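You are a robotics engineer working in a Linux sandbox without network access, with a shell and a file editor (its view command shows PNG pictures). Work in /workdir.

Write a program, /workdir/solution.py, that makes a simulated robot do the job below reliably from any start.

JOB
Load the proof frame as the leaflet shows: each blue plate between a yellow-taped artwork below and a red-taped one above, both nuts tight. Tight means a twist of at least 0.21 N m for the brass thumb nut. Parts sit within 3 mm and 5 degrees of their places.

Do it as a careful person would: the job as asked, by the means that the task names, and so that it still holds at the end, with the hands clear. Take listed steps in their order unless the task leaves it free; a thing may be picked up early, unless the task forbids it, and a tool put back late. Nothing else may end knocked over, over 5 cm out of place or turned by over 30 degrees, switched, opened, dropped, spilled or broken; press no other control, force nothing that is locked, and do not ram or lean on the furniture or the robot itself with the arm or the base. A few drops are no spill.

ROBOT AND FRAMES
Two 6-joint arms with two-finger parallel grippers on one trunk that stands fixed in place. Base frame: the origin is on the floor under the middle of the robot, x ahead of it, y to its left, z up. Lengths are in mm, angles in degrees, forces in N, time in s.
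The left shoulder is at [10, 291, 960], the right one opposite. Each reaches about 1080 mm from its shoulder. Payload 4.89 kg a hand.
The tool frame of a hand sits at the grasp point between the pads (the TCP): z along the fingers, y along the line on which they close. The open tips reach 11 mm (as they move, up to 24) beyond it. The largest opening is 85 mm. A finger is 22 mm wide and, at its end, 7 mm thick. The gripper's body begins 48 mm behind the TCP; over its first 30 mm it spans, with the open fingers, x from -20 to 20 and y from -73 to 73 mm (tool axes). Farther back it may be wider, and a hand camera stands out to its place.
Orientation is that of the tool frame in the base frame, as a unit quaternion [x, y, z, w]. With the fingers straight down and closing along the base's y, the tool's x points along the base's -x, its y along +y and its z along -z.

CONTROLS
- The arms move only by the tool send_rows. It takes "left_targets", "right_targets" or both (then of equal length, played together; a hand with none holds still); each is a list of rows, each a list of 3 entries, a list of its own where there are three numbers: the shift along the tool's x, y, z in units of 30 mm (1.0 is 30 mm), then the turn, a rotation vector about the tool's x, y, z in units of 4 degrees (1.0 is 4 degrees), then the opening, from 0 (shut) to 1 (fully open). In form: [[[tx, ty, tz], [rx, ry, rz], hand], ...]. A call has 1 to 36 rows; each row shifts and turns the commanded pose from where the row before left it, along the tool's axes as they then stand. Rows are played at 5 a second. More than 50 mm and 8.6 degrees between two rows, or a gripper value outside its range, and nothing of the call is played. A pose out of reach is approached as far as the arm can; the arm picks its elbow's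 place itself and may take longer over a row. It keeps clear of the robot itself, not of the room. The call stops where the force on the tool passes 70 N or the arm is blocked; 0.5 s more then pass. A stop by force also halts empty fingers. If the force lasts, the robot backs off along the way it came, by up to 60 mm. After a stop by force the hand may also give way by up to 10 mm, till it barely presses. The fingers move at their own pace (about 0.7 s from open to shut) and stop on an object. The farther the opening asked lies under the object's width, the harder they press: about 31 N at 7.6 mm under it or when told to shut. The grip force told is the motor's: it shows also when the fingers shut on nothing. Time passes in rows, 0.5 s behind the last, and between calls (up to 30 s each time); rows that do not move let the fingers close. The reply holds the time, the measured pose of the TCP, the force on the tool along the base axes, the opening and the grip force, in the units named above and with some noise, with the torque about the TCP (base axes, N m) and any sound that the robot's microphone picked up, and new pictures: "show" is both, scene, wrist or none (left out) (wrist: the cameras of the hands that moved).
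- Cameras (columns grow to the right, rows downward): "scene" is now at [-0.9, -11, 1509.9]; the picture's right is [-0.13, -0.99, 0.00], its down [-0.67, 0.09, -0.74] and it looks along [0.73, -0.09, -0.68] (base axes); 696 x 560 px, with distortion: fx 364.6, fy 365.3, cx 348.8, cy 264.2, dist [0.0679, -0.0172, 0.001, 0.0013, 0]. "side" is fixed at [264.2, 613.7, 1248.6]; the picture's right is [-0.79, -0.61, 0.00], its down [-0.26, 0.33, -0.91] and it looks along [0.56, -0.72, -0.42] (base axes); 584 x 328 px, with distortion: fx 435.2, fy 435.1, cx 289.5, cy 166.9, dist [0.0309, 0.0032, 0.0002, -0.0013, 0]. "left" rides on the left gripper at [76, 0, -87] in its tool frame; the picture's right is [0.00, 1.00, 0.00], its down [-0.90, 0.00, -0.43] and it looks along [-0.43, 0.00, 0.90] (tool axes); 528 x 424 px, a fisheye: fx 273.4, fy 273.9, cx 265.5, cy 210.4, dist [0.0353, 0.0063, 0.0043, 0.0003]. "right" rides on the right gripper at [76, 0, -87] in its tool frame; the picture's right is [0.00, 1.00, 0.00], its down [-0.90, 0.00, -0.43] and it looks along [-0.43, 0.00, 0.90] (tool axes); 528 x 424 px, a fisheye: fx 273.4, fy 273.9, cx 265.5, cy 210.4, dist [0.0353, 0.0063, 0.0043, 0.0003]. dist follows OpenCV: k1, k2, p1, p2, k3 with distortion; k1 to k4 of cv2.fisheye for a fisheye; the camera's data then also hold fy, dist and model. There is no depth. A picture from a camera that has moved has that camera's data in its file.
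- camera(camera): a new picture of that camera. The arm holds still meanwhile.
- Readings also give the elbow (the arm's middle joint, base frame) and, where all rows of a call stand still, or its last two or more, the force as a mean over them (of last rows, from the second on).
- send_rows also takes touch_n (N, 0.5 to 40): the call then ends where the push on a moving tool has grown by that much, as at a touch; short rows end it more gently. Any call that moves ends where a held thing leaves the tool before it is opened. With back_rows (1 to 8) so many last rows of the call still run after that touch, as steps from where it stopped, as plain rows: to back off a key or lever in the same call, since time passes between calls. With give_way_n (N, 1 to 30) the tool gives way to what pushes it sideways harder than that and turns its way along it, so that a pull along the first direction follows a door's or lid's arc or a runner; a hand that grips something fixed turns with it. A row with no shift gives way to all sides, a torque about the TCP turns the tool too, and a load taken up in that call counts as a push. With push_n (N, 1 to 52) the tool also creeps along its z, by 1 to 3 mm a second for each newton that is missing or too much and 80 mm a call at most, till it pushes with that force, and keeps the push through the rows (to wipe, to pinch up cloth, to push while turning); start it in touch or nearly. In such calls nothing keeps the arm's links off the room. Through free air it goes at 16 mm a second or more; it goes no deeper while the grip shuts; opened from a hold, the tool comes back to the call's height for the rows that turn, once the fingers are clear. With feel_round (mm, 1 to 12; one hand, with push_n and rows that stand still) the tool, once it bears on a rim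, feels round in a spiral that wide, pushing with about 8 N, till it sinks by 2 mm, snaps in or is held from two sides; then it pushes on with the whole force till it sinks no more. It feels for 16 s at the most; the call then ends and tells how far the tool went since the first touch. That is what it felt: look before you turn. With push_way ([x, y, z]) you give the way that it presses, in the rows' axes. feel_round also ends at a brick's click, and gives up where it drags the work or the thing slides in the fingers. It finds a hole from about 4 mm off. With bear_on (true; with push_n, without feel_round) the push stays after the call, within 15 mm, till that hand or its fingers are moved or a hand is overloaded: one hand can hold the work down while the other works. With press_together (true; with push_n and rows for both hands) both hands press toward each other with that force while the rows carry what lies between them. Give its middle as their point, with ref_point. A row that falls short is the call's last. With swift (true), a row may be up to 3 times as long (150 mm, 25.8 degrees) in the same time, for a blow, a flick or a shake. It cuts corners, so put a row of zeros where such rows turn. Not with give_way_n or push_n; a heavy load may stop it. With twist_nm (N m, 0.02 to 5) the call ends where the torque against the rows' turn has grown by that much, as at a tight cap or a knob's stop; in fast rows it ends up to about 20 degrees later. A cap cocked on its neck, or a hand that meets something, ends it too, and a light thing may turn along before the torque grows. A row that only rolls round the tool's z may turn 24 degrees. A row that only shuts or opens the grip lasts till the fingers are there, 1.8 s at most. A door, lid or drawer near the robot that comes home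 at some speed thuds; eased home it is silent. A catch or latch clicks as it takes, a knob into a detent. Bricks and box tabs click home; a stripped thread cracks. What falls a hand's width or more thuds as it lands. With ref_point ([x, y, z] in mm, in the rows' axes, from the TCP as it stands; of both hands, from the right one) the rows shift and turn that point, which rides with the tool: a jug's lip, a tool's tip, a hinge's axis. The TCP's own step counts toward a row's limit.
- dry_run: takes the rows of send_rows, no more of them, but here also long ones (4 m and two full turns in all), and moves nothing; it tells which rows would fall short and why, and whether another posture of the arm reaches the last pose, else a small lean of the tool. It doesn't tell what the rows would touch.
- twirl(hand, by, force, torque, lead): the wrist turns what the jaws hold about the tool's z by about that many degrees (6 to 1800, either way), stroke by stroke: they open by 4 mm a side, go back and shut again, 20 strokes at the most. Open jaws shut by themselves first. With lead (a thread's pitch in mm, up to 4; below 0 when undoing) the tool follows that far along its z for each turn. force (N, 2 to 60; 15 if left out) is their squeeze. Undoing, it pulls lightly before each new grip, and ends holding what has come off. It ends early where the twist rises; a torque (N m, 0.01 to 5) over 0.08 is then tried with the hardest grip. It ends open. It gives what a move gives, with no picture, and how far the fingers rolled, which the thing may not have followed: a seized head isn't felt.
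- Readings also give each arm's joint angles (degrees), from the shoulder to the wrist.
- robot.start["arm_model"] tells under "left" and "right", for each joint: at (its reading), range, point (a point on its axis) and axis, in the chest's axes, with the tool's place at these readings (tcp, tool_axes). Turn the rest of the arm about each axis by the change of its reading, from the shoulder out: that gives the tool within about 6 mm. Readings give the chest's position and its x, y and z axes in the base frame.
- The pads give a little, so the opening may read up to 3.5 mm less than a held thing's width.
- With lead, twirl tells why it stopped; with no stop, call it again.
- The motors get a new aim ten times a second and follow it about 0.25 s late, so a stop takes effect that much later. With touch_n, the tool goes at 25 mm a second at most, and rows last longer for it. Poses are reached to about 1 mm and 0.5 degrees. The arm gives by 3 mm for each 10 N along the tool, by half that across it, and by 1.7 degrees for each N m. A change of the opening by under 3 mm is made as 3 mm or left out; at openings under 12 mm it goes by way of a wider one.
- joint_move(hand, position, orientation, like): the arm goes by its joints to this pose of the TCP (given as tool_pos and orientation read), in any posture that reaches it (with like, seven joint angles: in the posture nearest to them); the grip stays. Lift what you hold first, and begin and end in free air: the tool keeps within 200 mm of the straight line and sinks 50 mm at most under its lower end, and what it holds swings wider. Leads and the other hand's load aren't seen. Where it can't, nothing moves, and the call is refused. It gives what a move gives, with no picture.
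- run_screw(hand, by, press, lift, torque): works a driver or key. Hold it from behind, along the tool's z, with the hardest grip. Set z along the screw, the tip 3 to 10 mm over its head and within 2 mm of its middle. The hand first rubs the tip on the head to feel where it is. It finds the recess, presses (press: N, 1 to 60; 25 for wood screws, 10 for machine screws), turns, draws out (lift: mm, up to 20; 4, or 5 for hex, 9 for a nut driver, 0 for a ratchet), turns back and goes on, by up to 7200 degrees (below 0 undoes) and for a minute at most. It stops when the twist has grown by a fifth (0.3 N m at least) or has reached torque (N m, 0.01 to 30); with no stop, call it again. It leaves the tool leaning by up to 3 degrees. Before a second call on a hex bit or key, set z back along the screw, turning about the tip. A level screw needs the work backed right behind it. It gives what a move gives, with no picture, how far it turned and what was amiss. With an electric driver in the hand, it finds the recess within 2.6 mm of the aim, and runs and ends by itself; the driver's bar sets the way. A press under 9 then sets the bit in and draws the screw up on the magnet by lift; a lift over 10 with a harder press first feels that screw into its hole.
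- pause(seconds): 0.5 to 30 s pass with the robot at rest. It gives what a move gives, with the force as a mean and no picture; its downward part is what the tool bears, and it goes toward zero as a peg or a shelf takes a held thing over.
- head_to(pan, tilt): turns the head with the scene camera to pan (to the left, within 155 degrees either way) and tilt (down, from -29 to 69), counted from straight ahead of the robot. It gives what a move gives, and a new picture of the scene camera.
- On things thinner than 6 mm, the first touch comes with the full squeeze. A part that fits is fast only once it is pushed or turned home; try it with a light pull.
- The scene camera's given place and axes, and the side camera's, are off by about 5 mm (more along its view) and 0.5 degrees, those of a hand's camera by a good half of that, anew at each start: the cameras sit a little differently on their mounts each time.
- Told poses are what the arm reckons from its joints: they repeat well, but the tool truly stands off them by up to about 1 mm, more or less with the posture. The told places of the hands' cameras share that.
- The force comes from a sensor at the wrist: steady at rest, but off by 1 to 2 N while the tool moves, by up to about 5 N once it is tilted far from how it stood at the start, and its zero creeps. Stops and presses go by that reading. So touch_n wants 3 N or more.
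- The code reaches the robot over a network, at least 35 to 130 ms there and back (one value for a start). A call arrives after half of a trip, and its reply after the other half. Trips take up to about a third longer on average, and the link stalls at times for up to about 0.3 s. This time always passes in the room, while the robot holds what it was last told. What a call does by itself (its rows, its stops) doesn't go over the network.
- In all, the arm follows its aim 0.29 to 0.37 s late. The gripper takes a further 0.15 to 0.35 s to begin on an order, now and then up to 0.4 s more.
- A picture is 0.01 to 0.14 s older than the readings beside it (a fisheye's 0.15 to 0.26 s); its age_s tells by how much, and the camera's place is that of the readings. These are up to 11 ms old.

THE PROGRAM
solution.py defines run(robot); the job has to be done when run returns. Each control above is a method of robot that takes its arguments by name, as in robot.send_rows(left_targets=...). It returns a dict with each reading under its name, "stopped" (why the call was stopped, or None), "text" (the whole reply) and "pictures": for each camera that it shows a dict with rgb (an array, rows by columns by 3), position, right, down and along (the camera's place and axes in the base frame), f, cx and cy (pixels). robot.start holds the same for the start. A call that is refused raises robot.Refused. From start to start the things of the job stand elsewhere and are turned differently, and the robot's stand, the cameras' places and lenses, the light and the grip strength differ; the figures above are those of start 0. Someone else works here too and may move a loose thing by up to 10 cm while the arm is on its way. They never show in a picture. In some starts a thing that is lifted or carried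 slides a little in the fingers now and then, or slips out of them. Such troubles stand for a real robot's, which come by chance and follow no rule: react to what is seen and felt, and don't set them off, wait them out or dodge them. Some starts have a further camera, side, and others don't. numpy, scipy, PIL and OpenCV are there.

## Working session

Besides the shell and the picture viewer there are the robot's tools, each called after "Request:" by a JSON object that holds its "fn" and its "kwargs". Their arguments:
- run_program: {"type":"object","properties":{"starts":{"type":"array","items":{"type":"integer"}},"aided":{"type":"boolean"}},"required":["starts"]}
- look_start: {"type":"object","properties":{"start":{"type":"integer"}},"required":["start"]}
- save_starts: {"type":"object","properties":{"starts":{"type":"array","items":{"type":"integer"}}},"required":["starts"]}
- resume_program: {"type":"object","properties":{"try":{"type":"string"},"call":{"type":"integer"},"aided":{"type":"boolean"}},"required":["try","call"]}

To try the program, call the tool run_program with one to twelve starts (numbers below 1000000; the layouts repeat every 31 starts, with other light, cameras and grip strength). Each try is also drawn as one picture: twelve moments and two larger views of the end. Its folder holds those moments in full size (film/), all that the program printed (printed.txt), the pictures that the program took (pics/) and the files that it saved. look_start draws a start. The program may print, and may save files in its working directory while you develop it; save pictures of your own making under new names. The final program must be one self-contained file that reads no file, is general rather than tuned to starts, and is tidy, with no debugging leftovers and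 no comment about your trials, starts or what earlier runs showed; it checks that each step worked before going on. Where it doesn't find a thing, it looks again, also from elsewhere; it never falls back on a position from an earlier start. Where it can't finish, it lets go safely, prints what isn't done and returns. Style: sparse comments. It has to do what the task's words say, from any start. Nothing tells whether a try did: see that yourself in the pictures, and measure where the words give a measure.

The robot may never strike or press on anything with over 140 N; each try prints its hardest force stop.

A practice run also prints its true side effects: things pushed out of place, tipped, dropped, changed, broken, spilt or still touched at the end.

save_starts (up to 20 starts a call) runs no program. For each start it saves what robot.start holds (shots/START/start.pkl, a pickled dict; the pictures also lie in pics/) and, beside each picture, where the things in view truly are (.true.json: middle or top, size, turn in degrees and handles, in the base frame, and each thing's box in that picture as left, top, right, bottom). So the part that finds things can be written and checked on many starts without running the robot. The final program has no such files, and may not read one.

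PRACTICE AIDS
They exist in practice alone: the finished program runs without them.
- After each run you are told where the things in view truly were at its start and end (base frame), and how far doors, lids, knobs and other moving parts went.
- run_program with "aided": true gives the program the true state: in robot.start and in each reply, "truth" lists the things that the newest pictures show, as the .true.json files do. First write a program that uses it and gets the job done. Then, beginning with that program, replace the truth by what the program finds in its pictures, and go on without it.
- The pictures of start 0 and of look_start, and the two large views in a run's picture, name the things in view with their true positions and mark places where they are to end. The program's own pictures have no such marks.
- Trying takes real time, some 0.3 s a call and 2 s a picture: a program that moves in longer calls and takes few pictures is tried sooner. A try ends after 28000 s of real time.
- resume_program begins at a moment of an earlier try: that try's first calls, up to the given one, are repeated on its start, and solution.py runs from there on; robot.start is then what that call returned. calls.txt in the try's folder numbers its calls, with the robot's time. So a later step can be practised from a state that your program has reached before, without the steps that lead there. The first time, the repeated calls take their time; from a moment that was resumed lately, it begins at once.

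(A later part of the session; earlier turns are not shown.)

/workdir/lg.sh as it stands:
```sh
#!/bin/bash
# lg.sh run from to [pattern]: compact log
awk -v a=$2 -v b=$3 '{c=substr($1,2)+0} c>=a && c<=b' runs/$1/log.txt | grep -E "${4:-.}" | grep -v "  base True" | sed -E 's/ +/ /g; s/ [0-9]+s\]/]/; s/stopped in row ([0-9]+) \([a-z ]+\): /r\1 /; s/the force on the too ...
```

```bash
cd /workdir && W=230 ./lg.sh 065_start170 263 9999 | grep -v -E " (find|refit) (nut|yellow|blue|red) | find base|find_base" | head -120
```

```text
[263 p79] {'touch_n': 5} [857.9, -254.3, 786.4] F [0.2, -1.3, 0.4] op 17.2 r9 touch
[263 p79] TROUBLE something is in the way of the fingers
[263 p79] RECOVER
[268 p81] == bring pin
[268 p81] SWEEP ('pin',)
[270 p82] refit holder [ 699.5 -140 739.2] y90.1 t0 d [0.2 0.2 0 ] [0 0 0.1] 1.0
[270 p82] count_pins 2
[287 p90] likeliest pin [([669, -260, 759], [0, 0, 1]), ([854, -235, 761], [-0.5, -0.2, 0.9]), ([711, -157, 771], [0, 0, 1]), ([691, -272, 746], [-0.5, -0.9, 0])]
[299 p93] locate pin [ 706.9 -159.1 751.2] y0 t0 -0.06
[299 p93] look_round pin False [ 711.1 -157.4 771.4] axis [ 0 0 10]
[311 p96] locate pin [ 670 -300.9 743.2] y43.6 t90 -0.01
[311 p96] look_round pin False [ 691.1 -272.4 746.4] axis [-5 -8.7 0 ]
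[323 p99] locate pin [ 659.6 -256.8 739.2] y0 t0 -0.07
[323 p99] look_round pin False [ 668.6 -259.9 759.4] axis [ 0 0 10]
[323 p99] TROUBLE a register pin is nowhere in sight
[323 p99] RECOVER
[328 p101] == bring pin
[328 p101] SWEEP ('pin',)
[330 p102] refit holder [ 699.4 -140.1 739.2] y89.9 t0 d [-0.1 0.1 0 ] [ 0 0 -0.2] 0.99
[330 p102] count_pins 2
[347 p110] likeliest pin [([671, -257, 759], [0, 0, 1]), ([761, 40, 773], [0, 0, 1])]
[358 p113] locate pin [760.6 37.8 756.4] y0 t0 -0.03
[358 p113] look_round pin False [760.8 40 773.4] axis [ 0 0 10]
[371 p116] locate pin [ 662.9 -263.3 739.2] y0 t0 -0.08
[371 p116] look_round pin False [ 670.8 -257.5 759.4] axis [ 0 0 10]
[371 p116] TROUBLE a register pin is nowhere in sight
[371 p116] RECOVER
[376 p118] == bring pin
[376 p118] SWEEP ('pin',)
[378 p119] refit holder [ 699.7 -139.8 739.2] y90.1 t0 d [ 0.2 -0.3 0 ] [0 0 0.1] 1.0
[378 p119] count_pins 2
[395 p127] likeliest pin [([671, -257, 759], [0, 0, 1]), ([691, -272, 746], [-0.5, -0.9, 0])]
[407 p130] locate pin [ 711.3 -293.7 743.2] y174.2 t90 -0.02
[407 p130] look_round pin False [ 691.1 -272.3 746.4] axis [-5 -8.7 0 ]
[419 p133] locate pin [ 664.4 -258.6 739.2] y0 t0 -0.07
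[419 p133] look_round pin False [ 671.1 -257.3 759.4] axis [ 0 0 10]
[419 p133] TROUBLE a register pin is nowhere in sight
[419 p133] RECOVER
[424 p135] == bring pin
[424 p135] SWEEP ('pin',)
[426 p136] refit holder [ 699.7 -140.3 739.2] y90.1 t0 d [-0.5 -0.1 0 ] [0 0 0] 0.99
[426 p136] count_pins 2
[443 p144] likeliest pin [([803, -445, 772], [0, 0, 1]), ([671, -257, 759], [0, 0, 1]), ([826, -472, 772], [0, 0, 1]), ([666, -297, 759], [0, 0, 1])]
[455 p147] locate pin [ 802.4 -437.9 763.2] y-35.9 t0 -0.01
[455 p147] look_round pin False [ 803.4 -444.8 772.4] axis [ 0 0 10]
[467 p150] locate pin [ 825.1 -457.2 775.7] y0 t0 0.1
[467 p150] look_round pin True [ 825.1 -457.2 792.7] axis [ 0 0 10]
[467 p150] NO PLAN
[474 p153] locate pin [ 823.8 -457.2 800.2] y0 t0 -0.03
[474 p153] look_round pin False [ 825.1 -457.2 792.7] axis [ 0 0 10]
[474 p153] TROUBLE the register pin is not where it was
[474 p153] RECOVER
[478 p155] == bring pin
[478 p155] SWEEP ('pin',)
[480 p156] refit holder [ 699.7 -140.2 739.2] y90 t0 d [0.1 0 0 ] [ 0 0 -0.1] 1.0
[480 p156] count_pins 2
[497 p164] likeliest pin [([669, -258, 759], [0, 0, 1]), ([691, -273, 746], [-0.5, -0.9, 0])]
[509 p167] locate pin [ 711.7 -296.2 743.2] y179.6 t90 -0.01
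[509 p167] look_round pin False [ 691.3 -272.8 746.4] axis [-5 -8.7 0 ]
[521 p170] locate pin [ 669.6 -251.2 739.2] y0 t0 -0.07
[521 p170] look_round pin False [ 668.8 -257.8 759.4] axis [ 0 0 10]
[521 p170] TROUBLE a register pin is nowhere in sight
[521 p170] RECOVER
[526 p172] == bring pin
[526 p172] SWEEP ('pin',)
[528 p173] refit holder [ 699.7 -140 739.2] y90.1 t0 d [0.2 0 0 ] [0 0 0.1] 0.99
[528 p173] count_pins 2
[545 p181] likeliest pin [([669, -258, 759], [0, 0, 1])]
[557 p184] locate pin [ 664.5 -249.3 739.2] y0 t0 -0.08
[557 p184] look_round pin False [ 668.5 -257.8 759.4] axis [ 0 0 10]
[557 p184] TROUBLE a register pin is nowhere in sight
[557 p184] RECOVER
[562 p186] == bring pin
[562 p186] SWEEP ('pin',)
[564 p187] refit holder [ 699.8 -140.2 739.2] y90 t0 d [-0.2 -0.1 0 ] [ 0 0 0] 1.0
[564 p187] count_pins 2
[581 p195] likeliest pin [([821, -472, 772], [0, 0, 1]), ([669, -260, 759], [0, 0, 1]), ([836, -447, 791], [-0.3, -0.2, 0.9])]
[588 p198] locate pin [ 838.7 -440.6 779.6] y4 t102.5 0.06
[588 p198] look_round pin False [ 836.2 -447.3 791.4] axis [-2.6 -2.2 9.4]
[599 p201] locate pin [ 824.8 -457.5 775.7] y0 t0 0.07
[599 p201] look_round pin True [ 824.8 -457.5 792.7] axis [ 0 0 10]
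[599 p201] NO PLAN
[606 p204] locate pin [ 825.6 -457.1 775.7] y0 t0 0.08
[606 p204] look_round pin True [ 825.6 -457.1 792.7] axis [ 0 0 10]
[606 p204] NO PLAN
[606 p204] NO PLAN
[606 p204] TROUBLE there is no safe way to take the register pin
[606 p204] RECOVER
[610 p206] == bring pin
[610 p206] plan pin [ 825.6 -457.1 775.7] y0 t0 -> right c18 [ 825.6 -457.1 818.7] y-15 l[0 0] o25 hold[0 0 43] goal [ 802 -309.8 752.2] y47.8 t0 end [ 802 -309.8 795.2] y48 l[0 0]
[616 p209] locate pin [ 825.4 -456.7 775.7] y0 t0 0.09
[616 p209] look_round pin True [ 825.4 -456.7 792.7] axis [ 0 0 10]
[616 p209] plan pin [ 825.4 -456.7 775.7] y0 t0 -> right c18 [ 825.4 -456.7 818.7] y-15 l[0 0] o25 hold[ 0 0 43] goal [ 802 -309.8 752.2] y47.8 t0 end [ 802 -309.8 795.2] y48 l[0 0]
[622 p210] took pin op 7.5 hold [ 0 0 43.2]
[624 p210] {} [755, -338.5, 869.8] F [-0.9, -4.1, -10.3] op 7.5 r11 the force on the tool passed its limit at 71 N (the readings are from after th 
[624 p210] TROUBLE the right arm r11 the force on the tool passed its limit at 71 N (the readings are from after the stop)
[624 p210] RECOVER
[624 p210] SET ASIDE
[626 p210] {'touch_n': 4} [735.2, -359.9, 827.5] F [-1.7, 0.9, -5.6] op 7.5 r3 touch
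[636 p214] == bring pin
[636 p214] NO PLAN
[647 p217] locate pin [ 740.2 -360.6 775.7] y0 t0 0.05
[647 p217] look_round pin True [ 740.2 -360.6 792.7] axis [ 0 0 10]
[647 p217] plan pin [ 740.2 -360.6 775.7] y0 t0 -> right c80 [ 753.4 -368.2 815.9] y-30 l[ 39 -22.5] o25 hold[15.2 0 40.2] goal [ 682.2 -300.5 739.2] y45 t0 end [ 693 -289.8 779.4] y45 l[31.8 31.8]
[652 p217] {'touch_n': 12} [754.1, -367.1, 824.6] F [1.4, 0.7, -4.4] op 7.5 r1 touch
[652 p217] TROUBLE the right arm r1 touch
[652 p217] RECOVER
[652 p217] SET ASIDE
[654 p217] {} [693.3, -290.8, 856.5] F [-2.9, 0, 0.8] op 0 r29 the held thing left the tool
[654 p217] TROUBLE the right arm r29 the held thing left the tool
[654 p217] == bring pin
[654 p217] SWEEP ('pin',)
[656 p218] refit holder [ 699.8 -140.1 739.2] y89.9 t0 d [0.1 0 0 ] [ 0 0 -0.1] 0.65
[658 p219] find holder ['[ 700.3 -140.1 739.2] y90.2 t0 s0.69', '[700.2 -95.1 739.2] y90.2 t0 s0.59']
[660 p220] find holder ['[ 700.5 -139.9 739.2] y90.3 t0 s0.74', '[700.2 -94.9 739.2] y90.4 t0 s0.57']
[662 p221] find holder ['[ 699.9 -140.6 739.2] y90.2 t0 s0.59']
[664 p222] find holder ['[ 699.8 -140.3 739.2] y90 t0 s0.80', '[699.9 -95.4 739.2] y90 t0 s0.63', '[ 700.1 -185.5 739.2] y90.2 t0 s0.62']
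[664 p222] count_pins 4
[664 p222] plan pin [ 699.7 -207.6 739.2] y89.9 t0 -> right c2 [ 699.7 -207.6 782.2] y15 l[0 0] o25 hold[ 0 0 43] goal [ 745.3 -211 752.2] y34.5 t0 end [ 745.3 -211 795.2] y34 l[0 0]
[666 p223] refit holder [ 699.7 -140.1 739.2] y90 t0 d [0 0 0] [0 0 0] 0.63
```

```bash
cd /workdir && wc -l src/* && cat src/g_job.py
```

```text
    84 src/a_geom.py
   211 src/b_view.py
   219 src/c_parts.py
   170 src/c_round.py
   161 src/d_arm.py
   335 src/e_plan.py
   357 src/f_bench.py
   598 src/g_job.py
  2135 total


# ---------------------------------------------------------------- the job

# The parts' seats on the base, in the order of the leaflet.
SEATS = {'meter': [flat(0, 0, FLOOR)],
         'pin': [flat(x, HOLE_Y, DECK - 16) for x in PIN_HOLES],
         'yellow': [flat(x, 0, DECK) for x in PEDESTALS],
         'blue': [flat(x, 0, DECK + 3) for x in PEDESTALS],
         'red': [flat(x, 0, DECK + 4) for x in PEDESTALS],
         'lid': [flat(0, 0, DECK + 7)],
         'nut': [flat(x, 0, STUD_TOP - 8.5) for x in STUDS]}
# How high above its seat a part may be let go, being well into its holes.
ENGAGED = {'meter': 4, 'pin': 8, 'yellow': 9, 'blue': 9, 'red': 8.5, 'lid': 6, 'nut': 4}
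NUT_HOME = DECK + 15.5
PROOF_TWIST, LAST_TWIST = .24, .35
PATIENCE = 30


class Job(Bench):

    def failures(self, tools):
        """How often the hand has failed at about these poses."""
        return sum((norm(tools[:, :3, 3] - T[:3, 3]) < 10) & ((tools[:, :3, :3] * T[:3, :3]).sum((1, 2)) > 2.96)
                   for T in self.failed)

    def fail(self, tool, reason):
        self.failed.append(tool)
        raise Trouble(reason)

    def best_grasp(self, thing, goals, exact, hands=HANDS, holding=False):
        """The cheapest way to take a thing and set it down at one of the goals, or None."""
        kind, here = thing.kind, self.relief(thing)
        there = self.relief(thing, *LAYERS) if exact and kind in LAYERS else here
        goals, extra = np.array([T for T, _ in goals]), np.array([cost for _, cost in goals])
        if holding:
            tools, holds, openings, base_costs = [self.arm.T], self.arm.hold[None], [None], np.zeros(1)
        else:
            tools, holds, openings, base_costs = grasps(thing, self.arm.level, self.front, self.margin)
            base_costs = base_costs + 40 * self.failures(tools)
        if not len(holds):
            return None
        last_holds = holds if exact or kind in ROUND else tipped(kind, holds, goals[0])
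        usable = (last_holds[:, :3, 2] @ goals[:, 2, :3].T).min(1) < -np.cos(np.radians(MOST_LEAN))
        if exact and kind not in ROUND:
            usable &= np.abs(holds[:, 2, 1]) < .1
        best = Grasp(np.inf, *[None] * 5)
        for hand in hands:
            costs = np.where(usable, base_costs, np.inf)
            if not holding:
                costs += strain(hand, tools, self.wall) + 6 * (hand != self.arm.hand)
            for i in np.argsort(costs):
                width = grip_width(kind, holds[i])
                if costs[i] + extra.min() >= best.cost:
                    break
                cost = costs[i] + (0 if holding else here.crowding(tools[i], openings[i], width))
                if cost >= best.cost:
                    continue
                ends = goals @ last_holds[i]
                totals = cost + extra + strain(hand, ends, self.wall - 6 * holding, 4 - 4 * holding)
                if not exact:
                    totals[(ends[:, 2] @ extremes(round(width)).T).min(1) < self.arm.level - .6 - 2 * holding] = np.inf
                for j in np.argsort(totals):
                    if totals[j] >= best.cost:
                        break
                    total = totals[j] + min(there.crowding(raised(ends[j], excess), width + 10, width) + 15 * excess
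                                            for excess in {0, 2 * holding})
                    if total < best.cost:
                        best = Grasp(total, hand, tools[i], holds[i], openings[i], goals[j])
        return best if best.hand else None

    def to_seat(self, thing, seat, **options):
        if thing.kind not in LAYERS and tilt_of(thing.T) > 1:
            return None
        yaws = range(0, 360, 15) if thing.kind in ROUND else (0,)
        return self.best_grasp(thing, [(self.base.T @ seat @ flat(0, 0, 0, yaw), 0) for yaw in yaws], True, **options)

    def resting_places(self, thing, tilt):
        """Free poses for a thing with its axis at this tilt: on the bench for round parts, raised for flat ones."""
        kind, level = thing.kind, self.arm.level
        racks = [rack.T for rack in self.fixtures if rack.kind == 'rack']
        if kind in LAYERS:
            spots = [T @ flat(x, 0, RAIL_TOP, yaw) @ rolled(kind, tilt)
                     for T in racks for x in range(-105, 106, 15) for yaw in (-90, 90)]
        elif kind == 'lid':
            spots = [stand.T @ flat(0, y, RAIL_TOP, yaw) for stand in self.fixtures if stand.kind == 'stand'
                     for y in (0, -14) for yaw in (0, 180)]
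            spots += [T @ flat(x, 0, RAIL_TOP, yaw) for T in racks if T[1, 3] > self.base.T[1, 3]
                      for x in (-110, -90, -65) for yaw in (-90, 90)]
            spots += [self.holder.T @ flat(x, 0, RAIL_TOP, yaw) for x in (-55, 0, 55) for yaw in (0, 180)]
        else:
            height = SIZE[kind][1 if tilt == 90 else 2] / 2
            axes = [turn([0, 0, yaw])[:, 0] for yaw in (90, 135, -135, -90)] if tilt == 90 else [UP * (1 - tilt / 90)]
            spots = [round_pose(kind, (self.base.T[0, 3] + x, self.base.T[1, 3] + y, level + height), axis)
                     for x in (-145, -115, -85) for y in range(-180, 241, 30) for axis in axes]
        relief = self.relief(thing)
        return [T for T in spots if relief.bears(Thing(kind, T))
                and (self.wanted in (None, thing) or gap_between(Thing(kind, T), self.wanted) > 30)]

    def to_rest(self, thing, seat, rising=False, **options):
        """A way to a free spot from which the thing gets on with a fresh grip.

        If it can, a tumbled round part rises by a quarter turn and a sheet on its face turns over."""
        step = 90 if thing.kind in ROUND else 180
        tilt = step * round(tilt_of(thing.T) / step)
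        # Which end of a pin is its point shows only once it lies flat.
        sure = thing.kind != 'pin' or abs(tilt_of(thing.T) - tilt) < 1
        for new_tilt in sorted({max(tilt - step * sure, 0), *[tilt] * (not rising)}):
            spots = self.resting_places(thing, new_tilt)
            yaws = (0,) if thing.kind not in ROUND else (0, 180) if new_tilt == 90 else range(0, 360, 45)
            for _ in range(8):
                goals = [(T @ flat(0, 0, 0, yaw), .05 * (apart(T, self.base.T @ seat) + apart(T, thing.T)))
                         for T in spots for yaw in yaws]
                grasp = goals and self.best_grasp(thing, goals, False, **options)
                if not grasp:
                    break
                was, thing.T = thing.T, grasp.goal
                onward = self.to_rest(thing, seat, rising=True) if new_tilt else self.to_seat(thing, seat)
                thing.T = was
                if onward:
                    return grasp
                axis = 2 if thing.kind in ROUND else 0
                spots = [T for T in spots if apart(T, grasp.goal) > 40 or T[:3, axis] @ grasp.goal[:3, axis] < .9]
        return None

    def cost_to_take(self, thing, relief):
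        """What it costs to take a sheet that lies on the bench."""
        tools, _, openings, costs = grasps(thing, self.arm.level, self.front)
        if len(costs) and relief.leaves_free(thing):
            costs = costs + np.minimum(*(strain(hand, tools, self.wall + 4, 6) for hand in HANDS))
            for i in np.argsort(costs)[:np.isfinite(costs).sum()]:
                crowding = relief.crowding(tools[i], openings[i], SIZE[thing.kind][1])
                if np.isfinite(crowding):
                    return costs[i] + 2 * crowding
        return np.inf

    def to_push(self, point, way, relief, height):
        """A push at a point on a sheet, or at one of its edge that is at this height above the bench, or None."""
        presses = point[2, 3] > 0
        points = np.array([way[0] @ point @ pose((0 if presses else -7, 0, 0))] + [T @ point for T in way])
        lifts = (height - 3, height - .5, 0) if height > 5 and not presses else (0,)
        for lift, hand in itertools.product(lifts, self.hands()):
            options = points @ pushers(lift)[:, None]
            usable = np.isfinite(strain(hand, options, self.wall)).all(1) & (self.failures(options[:, 0]) == 0)
            for tools in options[usable]:
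                if all(np.isfinite(relief.crowding(tool, 0, 0)) for tool in tools[::2]):
                    return Push(hand, tools, way[-1], lift, presses)
        return None

    def to_slide(self, thing):
        """The first of the pushes that bring a sheet to where it can be taken, or None.

        The thin plate has to overhang the bench's edge for that."""
        level, relief = self.arm.level, self.relief(thing)
        obstacles = np.vstack([P[::7] for other in self.things() if other is not thing and other.T[2, 3] < level + 3
                               for P in top_points(other)])
        obstacles = np.unique((obstacles[:, :2] / 2).round(), axis=0) * 2
        obstacles = np.c_[obstacles, np.full(len(obstacles), level)]
        low = max(self.front + 22, self.holder.T[0, 3] - 60), self.wall - 150
        high = self.holder.T[0, 3] + 360, self.wall + 690
        order, visited = itertools.count(), set()
        lying = face_up(thing.kind, thing.T)
        queue = [(0, 0, 0, None, None, [flat(*lying[:2, 3], level, yaw_of(lying))])]
        best, least = None, np.inf
        while queue and queue[0][0] < least and len(visited) < 600:
            _, _, cost, first, point, way = heapq.heappop(queue)
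            T = way[-1]
            cell = *(T[:2, 3] // 8), yaw_of(T) % 180 // 8
            if point is not None:
                height = 0 if first else (lying @ point)[2, 3] - level
                push = cell not in visited and self.to_push(point, way, relief, height)
                if not push:
                    continue
                first = first or push
                total = cost + self.cost_to_take(Thing(thing.kind, T), relief)
                if total < least:
                    best, least = first, total
            visited.add(cell)
            moves = list(slides(T, obstacles))
            if not first and tilt_of(lying) < 3:
                moves += drags(T, SIZE[thing.kind][2], obstacles)
            for point, way in moves:
                T, onward = way[-1], cost + 30 + 1.5 * len(way) + 60 * (point[2, 3] > 0)
                if (T[:2, 3] > low).all() and (T[:2, 3] < high).all():
                    left = 1.5 * (T[0, 3] - low[0]) + 60 * abs(T[1, 0]) if thing.kind == 'blue' else 20
                    heapq.heappush(queue, (onward + left, next(order), onward, first, point, way))
        return best

    def plan(self, thing, seat):
        """A grasp for the thing, a push if it has to be slid first, or None."""
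        if any(covers(other, thing) for other in self.loose):
            return None
        slidable = thing.kind in LAYERS and underside(thing) < self.arm.level + 4
        ways = [self.to_seat, self.to_rest] if thing.kind == self.stage else [self.to_rest]
        # A sheet that is pinched off the bench sits too shallow in the jaws to be seated well.
        for way in ways[::-1] if slidable and tilt_of(thing.T) < 3 else ways:
            grasp = way(thing, seat)
            if grasp:
                return grasp
        if slidable and thing.kind == 'blue' and np.isinf(self.front):
            self.find_front()
            return self.plan(thing, seat)
        return self.to_slide(thing) if slidable else None

    def in_the_way(self, thing, seat):
        """The loose part that has to go before the thing can be taken."""
        near = [other for other in self.loose if other is not thing and gap_between(other, thing) < 40]
        for other in sorted(near, key=lambda other: (not covers(other, thing), gap_between(other, thing))):
            self.loose.remove(other)
            helps = covers(other, thing) or self.plan(thing, seat)
            self.loose.append(other)
            if helps:
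                return other
        self.margin = 0
        raise Trouble(f'there is no safe way to take the {NAME[thing.kind]}')

    def inspect(self, thing, plan):
        """Measures a thing from close by, with the hand that is to take it."""
        self.use(plan.hand if plan else self.nearest_hand(thing.T[:3, 3]))
        kind = thing.kind
        if self.in_holder(thing):
            self.check_holder(self.close_view(thing, plan))
            return
        tumbled = kind == 'pin' or kind in ROUND and tilt_of(thing.T) > 1
        if not (not tumbled and self.look_square(thing, plan) or kind in ROUND and self.look_round(thing)):
            self.loose.remove(thing)
            raise Trouble(f'the {NAME[kind]} is not where it was')
        for twin in self.known(kind):
            if twin is not thing and norm(middle_of(twin) - middle_of(thing)) < .4 * SIZE[kind][1]:
                self.loose.remove(twin)

    def close_view(self, thing, plan):
        if not isinstance(plan, Grasp):
            return self.look_from(thing.T[:3, 3] + (-20, 0, 130), most_lean=30)
        self.travel(raised(plan.tool, 65), plan.opening)
        return self.arm.look()

    def look_square(self, thing, plan):
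        """Measures a flat part, or a round one that stands. False if it is not there."""
        kind, level = thing.kind, self.arm.level
        if kind == 'lid':
            views = [self.look_from(apply(thing.T, (x, 0, 0)) + (-25, 0, 115), most_lean=30) for x in (-110, 110)]
            if not self.check_base(views):
                self.find_base()
        else:
            views = [self.close_view(thing, plan)]
        T, share = refit(views, kind, thing.T)
        if max(abs(thing.T[2, 1]), abs(T[2, 1])) > .15 or kind not in ROUND and share < .7:
            length = SIZE[kind][0]
            views += [self.look_from(thing.T[:3, 3] + (0, side * length / 4, 110), -90 * side) for side in (1, -1)]
            T, share = refit(views, kind, thing.T)
        if share < (.8 if kind in ROUND else .7):
            rests = [(thing.T[2, 3] - level, 0)] + fallen(kind)
            starts = [T for view in views[-2:]
                      for T, _ in find(view, kind, level, thing.T[:2, 3], 30, 2, .5, rests=rests)]
            T, share = max([(T, share)] + [refit(views, kind, T) for T in starts], key=lambda f: f[1])
        if share < (.8 if kind in ROUND else .45 if kind == 'lid' else .6):
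            return False
        if kind == 'lid':
            on_rails = tilt_of(T) < 2 and abs(T[2, 3] - level - RAIL_TOP) < 3
            T = facing_its_holes(views, self.on_rails(views, T) if on_rails else T)
        thing.T = T
        return True

    def descend(self, T):
        if self.arm.feel(T, 5, 4):
            self.fail(T, 'something is in the way of the fingers')

    def touch_bench(self, T):
        """Sets the fingertips down on the bench, which they should meet at the tool pose T."""
        self.descend(raised(T, 4))
        if not self.arm.feel(raised(T, -5), 3, 1):
            self.fail(T, 'the bench is not felt where it should be')

    def push(self, thing, push):
        arm = self.use(push.hand)
        self.travel(raised(push.tools[0], CLEAR_LIFT), 0)
        if push.lift:
            self.descend(push.tools[0])
        else:
            self.touch_bench(push.tools[0])
        glide = (arm.T - push.tools[0])[2, 3] - .5
        way = [raised(T, glide) for T in push.tools]
        options = {'push_n': 4, 'push_way': list(-arm.aim[2, :3])} if push.presses else {'touch_n': 12}
        arm.play(arm.path(way, 7.5, 5.) + way[-1:], **options)
        thing.T = push.goal @ rolled(thing.kind, 180 * (thing.T[2, 2] < 0))
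        self.follow(raised(arm.aim, CLEAR_LIFT))

    def pinch_off_bench(self, thing, grasp):
        """Closes the jaws with the lower fingertip gliding on the bench."""
        arm, width = self.arm, grip_width(thing.kind, grasp.hold)

        def at(T, opening):
            opening = max(opening, width)
            T = nudge(T, [0, 0, tip_length(width) - tip_length(opening), 0, 0, 0])
            return raised(T, abs(T[2, 1]) * (opening - width) / 2)

        start = at(grasp.tool, grasp.opening)
        self.touch_bench(start)
        end = shifted(grasp.tool, (arm.aim - start)[:3, 3] + .5 * UP)
        openings = np.repeat(np.arange(grasp.opening, max(width - 7, 0), -3.2), 3)
        arm.play([at(end, opening) for opening in openings], openings)
        if thing.kind in LAYERS and arm.opening < width - 3:
            self.fail(grasp.tool, f'the grip missed the {NAME[thing.kind]}')

    def stand_up(self, thing, grasp):
        """Closes the jaws toward the low edge of a leaning part."""
        foot = thing.T[:3, 1] * (1, 1, 0) * -np.sign(thing.T[2, 1]) * SIZE[thing.kind][1] / 2
        shares = np.repeat(np.linspace(0, 1, 8), 3)
        self.arm.play([shifted(self.arm.aim, s * foot) for s in shares], grasp.opening + shares * (16 - grasp.opening))

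    def approach(self, thing, seat):
        """Looks at a thing, and slides it if need be, till there is a grasp for it. None if there is no way."""
        looked_with = None
        for _ in range(25):
            plan = self.plan(thing, seat)
            if looked_with and not plan:
                break
            if plan and plan.hand == looked_with:
                if isinstance(plan, Grasp):
                    return plan
                self.push(thing, plan)
            self.inspect(thing, plan)
            looked_with = self.arm.hand
        return None

    def take(self, thing, grasp):
        """Grips a thing and lifts it."""
        arm, width = self.use(grasp.hand), grip_width(thing.kind, grasp.hold)
        self.travel(raised(grasp.tool, CLEAR_LIFT), grasp.opening)
        self.loose.remove(thing)
        self.margin = MARGIN
        lowest = apply(grasp.tool, gripper_points(round(width)))[:, 2].min()
        if lowest < arm.level + 1.5 and grasp.tool[0, 3] > self.front:
            self.pinch_off_bench(thing, grasp)
        else:
            self.descend(grasp.tool)
        if by_faces(thing.kind, grasp.hold):
            self.stand_up(thing, grasp)
        arm.grip(0, 5)
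        if not arm.grips(width):
            self.fail(grasp.tool, f'the grip missed the {NAME[thing.kind]}')
        # The jaws centre the thing; along them it stays where it was.
        slip = (inverse(grasp.tool) @ arm.T)[:3, 3] * [1, 0, 1]
        arm.held, arm.hold = thing, grasp.hold @ pose(slip)
        self.follow(raised(arm.aim, 15), touch_n=12)
        self.follow(raised(arm.aim, 15), rest=2)
        self.check_hold()

    def check_hold(self):
        """Measures how the held thing lies in the fingers. Returns the picture."""
        arm, kind = self.arm, self.arm.held.kind
        if not arm.keeps_hold():
            raise Trouble(f'the {NAME[kind]} slipped out')
        view = arm.look()
        if kind in LAYERS and arm.holds_flat():
            T, share = max((refit([view], kind, arm.carried(), reaches) for reaches in ((8, 4, 2), (30, 16, 8, 4, 2))),
                           key=lambda f: f[1])
            if share > .55:
                arm.hold = inverse(T) @ arm.T
        return view

    def release(self):
        arm = self.arm
        thing, thing.T = arm.held, arm.carried()
        arm.grip(arm.opening + 10, 5)
        arm.held = None
        self.loose.append(thing)
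        self.follow(raised(arm.aim, 65), rest=2)

    def set_aside(self, seat):
        arm = self.arm
        grasp = self.to_rest(arm.held, seat, hands=[arm.hand], holding=True)
        if not grasp:
            raise Trouble(f'there is no room for the {NAME[arm.held.kind]}')
        thing = arm.held
        tool = grasp.goal @ (arm.hold if thing.kind in ROUND else tipped(thing.kind, arm.hold[None], grasp.goal)[0])
        self.travel(raised(tool, CLEAR_LIFT))
        arm.feel(raised(tool, -20 if arm.hold[2, 2] > .3 and thing.kind in LAYERS else -10), 4, 2)
        if by_faces(thing.kind, arm.hold):
            across = (grasp.goal - tool)[:3, 3] @ grasp.goal[:3, 1] * grasp.goal[:3, 1]
            shares = np.repeat(np.linspace(0, 1, 8), 2)
            arm.play([shifted(arm.aim, s * (across + 12 * UP)) for s in shares], 16 + 60 * shares)
        self.release()
        thing.T = grasp.goal

    def insert(self, seat, grasp):
        """Lowers the held thing into its seat. False if it does not go in."""
        arm, kind = self.arm, self.arm.held.kind
        seat = inverse(self.base.T) @ grasp.goal

        def goal():
            return self.base.T @ seat @ arm.hold

        def height():
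            return (arm.T - goal())[2, 3]

        self.travel(raised(goal(), CLEAR_LIFT))
        for spiral in (3.5, 6, 10):
            # The lid hides the base, which was measured just before.
            if not self.check_base([self.check_hold()]) and kind != 'lid':
                self.find_base()
                self.travel(raised(goal(), CLEAR_LIFT))
            if not self.to_seat(arm.held, seat, hands=[arm.hand], holding=True):
                return False
            self.follow(raised(goal(), 29), rest=2)
            arm.feel(raised(goal(), -3), 4.5, 2)
            if height() > (ENGAGED[kind] if kind in LAYERS else 2):
                arm.press(9, feel_round=spiral)
            if height() < ENGAGED[kind] and arm.keeps_hold():
                return True
            self.follow(raised(arm.aim, CLEAR_LIFT - height()))
            self.follow(raised(goal(), CLEAR_LIFT), rest=2)
        return False

    def shows_seated(self, view, thing, seat):
        """Whether a picture shows a part down in its seat."""
        kind, place = thing.kind, self.base.T @ seat
        if kind == 'pin':
            return is_filled(view, raised(place, 16))
        T, share = fit([view], place, OUTLINE['lid'], (0, 1, 2, 4, 5)) if kind == 'lid' else refit([view], kind, place)
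        if share < .5:
            return False
        thing.T, error = T, inverse(place) @ T
        ends = apply(error, [(x * SIZE[kind][0], 0, 0) for x in (-.43, .43)])
        # The lid's dark ends hardly show against the base, but it only comes down with the studs in its holes.
        return norm(error[:2, 3]) < (9 if kind == 'lid' else 2.5) and ends[:, 2].max() < 5.5

    def lies_right(self, thing, seat):
        """Looks at a part that has just been let go, from several sides if need be."""
        p = apply(self.base.T, seat[:3, 3])
        if thing.kind == 'lid':
            views = (self.look_from(p + offset) for offset in ((-50, 0, 155), (-80, 0, 140), (-20, 0, 170)))
        else:
            views = (self.look_from(p + 105 * UP, yaw, most_lean=30) for yaw in (0, -60, 60))
            views = itertools.chain([self.arm.look()], views)
        return any(self.shows_seated(view, thing, seat) for view in views)

    def open_seats(self, kind):
        filled = [seat for other, seat in self.seated if other == kind]
        return [seat for seat in SEATS[kind] if all(apart(seat, other) > 1 for other in filled)]

    def bring(self, kind):
        """Brings one part to its seat, or a step nearer to it."""
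        seats = self.open_seats(kind)
        if len(self.known(kind)) < len(seats):
            self.sweep(kind)
        end = max if self.arm.hand == 'left' else min
        strays = [thing for thing in self.known(kind) if not self.in_holder(thing)]
        thing = end(strays or self.known(kind), key=lambda thing: thing.T[1, 3])
        seat = end(seats, key=lambda seat: (self.base.T @ seat)[1, 3])
        self.wanted, self.last_seen = thing, thing.T[:3, 3]
        for _ in range(3):
            grasp = self.approach(thing, seat)
            if grasp:
                break
            thing = self.in_the_way(thing, seat)
            seat = self.open_seats(thing.kind)[0]
        else:
            raise Trouble(f'there is no way to get at the {NAME[kind]}')
        self.take(thing, grasp)
        grasp = thing.kind == kind and self.to_seat(thing, seat, hands=[self.arm.hand], holding=True)
        if not grasp:
            self.set_aside(seat)
            return
        if not self.insert(seat, grasp):
            raise Trouble(f'the {NAME[kind]} does not go into its seat')
        self.release()
        if not self.lies_right(thing, seat):
            raise Trouble(f'the {NAME[kind]} is not in its seat')
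        self.loose.remove(thing)
        self.seated.append((kind, seat))
        self.failed.clear()

    def recover(self):
        """Frees the hand after a trouble and looks round afresh."""
        arm = self.arm
        if arm.keeps_hold():
            self.set_aside(self.open_seats(arm.held.kind)[0])
        else:
            if arm.held:
                self.last_seen = arm.T[:3, 3]
            arm.held = None
            if arm.asked < arm.opening - 2 or arm.opening < 5:
                arm.grip(arm.opening + 10, 5)
        self.find_base()
        self.scan(self.look_from(np.r_[self.last_seen[:2] + (-40, 0), arm.level + 210], most_lean=10), self.stage)

    def attempt(self, step, *arguments):
        """Runs a step. After a trouble it puts things in order for the next attempt, and returns False."""
        for action in (functools.partial(step, *arguments), self.recover):
            try:
                action()
                return action != self.recover
            except (Trouble, self.robot.Refused) as trouble:
                print(f'Trying again: {trouble}')
        return False

    def load(self):
        for self.stage in SEATS:
            self.last_seen = self.base.T[:3, 3] - (100, 0, 0)
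            patience = len(SEATS[self.stage]) + PATIENCE
            while self.open_seats(self.stage):
                if patience <= 0:
                    raise Trouble(f'a {NAME[self.stage]} would not go into its seat')
                patience -= 1 if self.attempt(self.bring, self.stage) else 2
        for _ in range(PATIENCE // 2):
            for seat in self.slack_nuts()[:1]:
                self.attempt(self.tighten, seat)

    def slack_nuts(self):
        slack = [seat for seat in SEATS['nut'] if all(apart(seat, other) > 1 for other in self.tight)]
        return sorted(slack, key=lambda seat: apart(self.base.T @ seat, self.arm.T))

    def left_to_do(self):
        parts = [f'{len(self.open_seats(kind))} x {NAME[kind]}' for kind in SEATS if self.open_seats(kind)]
        return parts + [f'tightening {len(self.slack_nuts())} x thumb nut'] * bool(self.slack_nuts())

    def nut_home(self, seat):
        return self.base.T @ flat(*seat[:2, 3], NUT_HOME)

    def over_nut(self, seat):
        """The hand, and its most upright pose, for turning a nut that is home."""
        p = apply(self.nut_home(seat), (0, 0, 4.5 + tip_length(SIZE['nut'][1])))
        for lean in range(12):
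            for hand in self.hands():
                back = (SHOULDER[hand] - p)[:2]
                T = nudge(hand_pose(p - 18 * UP, 0, lean * back / norm(back)), [0, 0, -18, 0, 0, 0])
                if spare_reach(hand, T, 20) > 3:
                    return hand, T
        raise Trouble('a stud is out of reach')

    def nut_gap(self, seat):
        """How far a nut is seen to stand above its home."""
        self.travel(raised(self.over_nut(seat)[1], 50), 44)
        view = self.arm.look()
        self.check_base([view])
        T, share = fit([view], raised(self.nut_home(seat), 4), OUTLINE['nut'], (2,))
        if share < .25:
            raise Trouble('a thumb nut is not seen on its stud')
        return np.clip((T - self.nut_home(seat))[2, 3], 0, 8)

    def tighten(self, seat):
        """Runs a nut down and proves its twist."""
        arm = self.use(self.over_nut(seat)[0])
        gap = self.nut_gap(seat)
        home = self.over_nut(seat)[1]
        self.follow(raised(home, gap + 20), rest=1)
        self.descend(raised(home, gap))
        for _ in range(6):
            arm.command('twirl', hand=arm.hand, by=1080, lead=1.25, torque=.2)
            arm.asked = arm.opening
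            T = raised(home, max((arm.T - home)[2, 3], 0))
            if (arm.stopped or (T - home)[2, 3] < 1) and self.wrench(T, PROOF_TWIST):
                self.wrench(T, LAST_TWIST)
                break
        else:
            raise Trouble('a thumb nut does not get tight')
        if self.nut_gap(seat) > 3:
            raise Trouble('a thumb nut has stuck above the lid')
        self.tight.append(seat)

    def wrench(self, T, twist):
        """Turns a nut slowly with the hardest grip. True if it bore the twist."""
        arm = self.arm
        arm.move(nudge(T, [0, 0, 0, 0, 0, -20]), rest=1)
        unloaded = arm.moment
        arm.grip(0, 6)
        if not arm.grips(SIZE['nut'][1]):
            raise Trouble('a thumb nut is not on its stud')
        twist += np.clip((arm.moment - unloaded) @ T[:3, 2], -.1, .1)
        slipped = arm.play([nudge(arm.aim, [0, 0, 0, 0, 0, 2 * k]) for k in range(1, 36)], twist_nm=float(twist))
        arm.grip(44, 5)
        return not slipped

    def clear(self):
        """Lets go of whatever is held and takes the hands away."""
        arm = self.arm
        with contextlib.suppress(Trouble, self.robot.Refused):
            if arm.held:
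                self.set_aside(self.open_seats(arm.held.kind)[0])
        with contextlib.suppress(Trouble, self.robot.Refused):
            if arm.held:
                arm.feel(raised(arm.aim, arm.level - 5 - arm.lowest(arm.aim)))
                self.release()
            self.travel(PARKED[arm.hand], 85)


def run(robot):
    job = Job(robot)
    try:
        job.survey()
        job.load()
    except (Trouble, robot.Refused) as trouble:
        print(f'Stopped: {trouble}')
    job.clear()
    to_do = job.left_to_do()
    print('Not done: ' + ', '.join(to_do) if to_do else 'The frame is loaded and both nuts are tight.')
```

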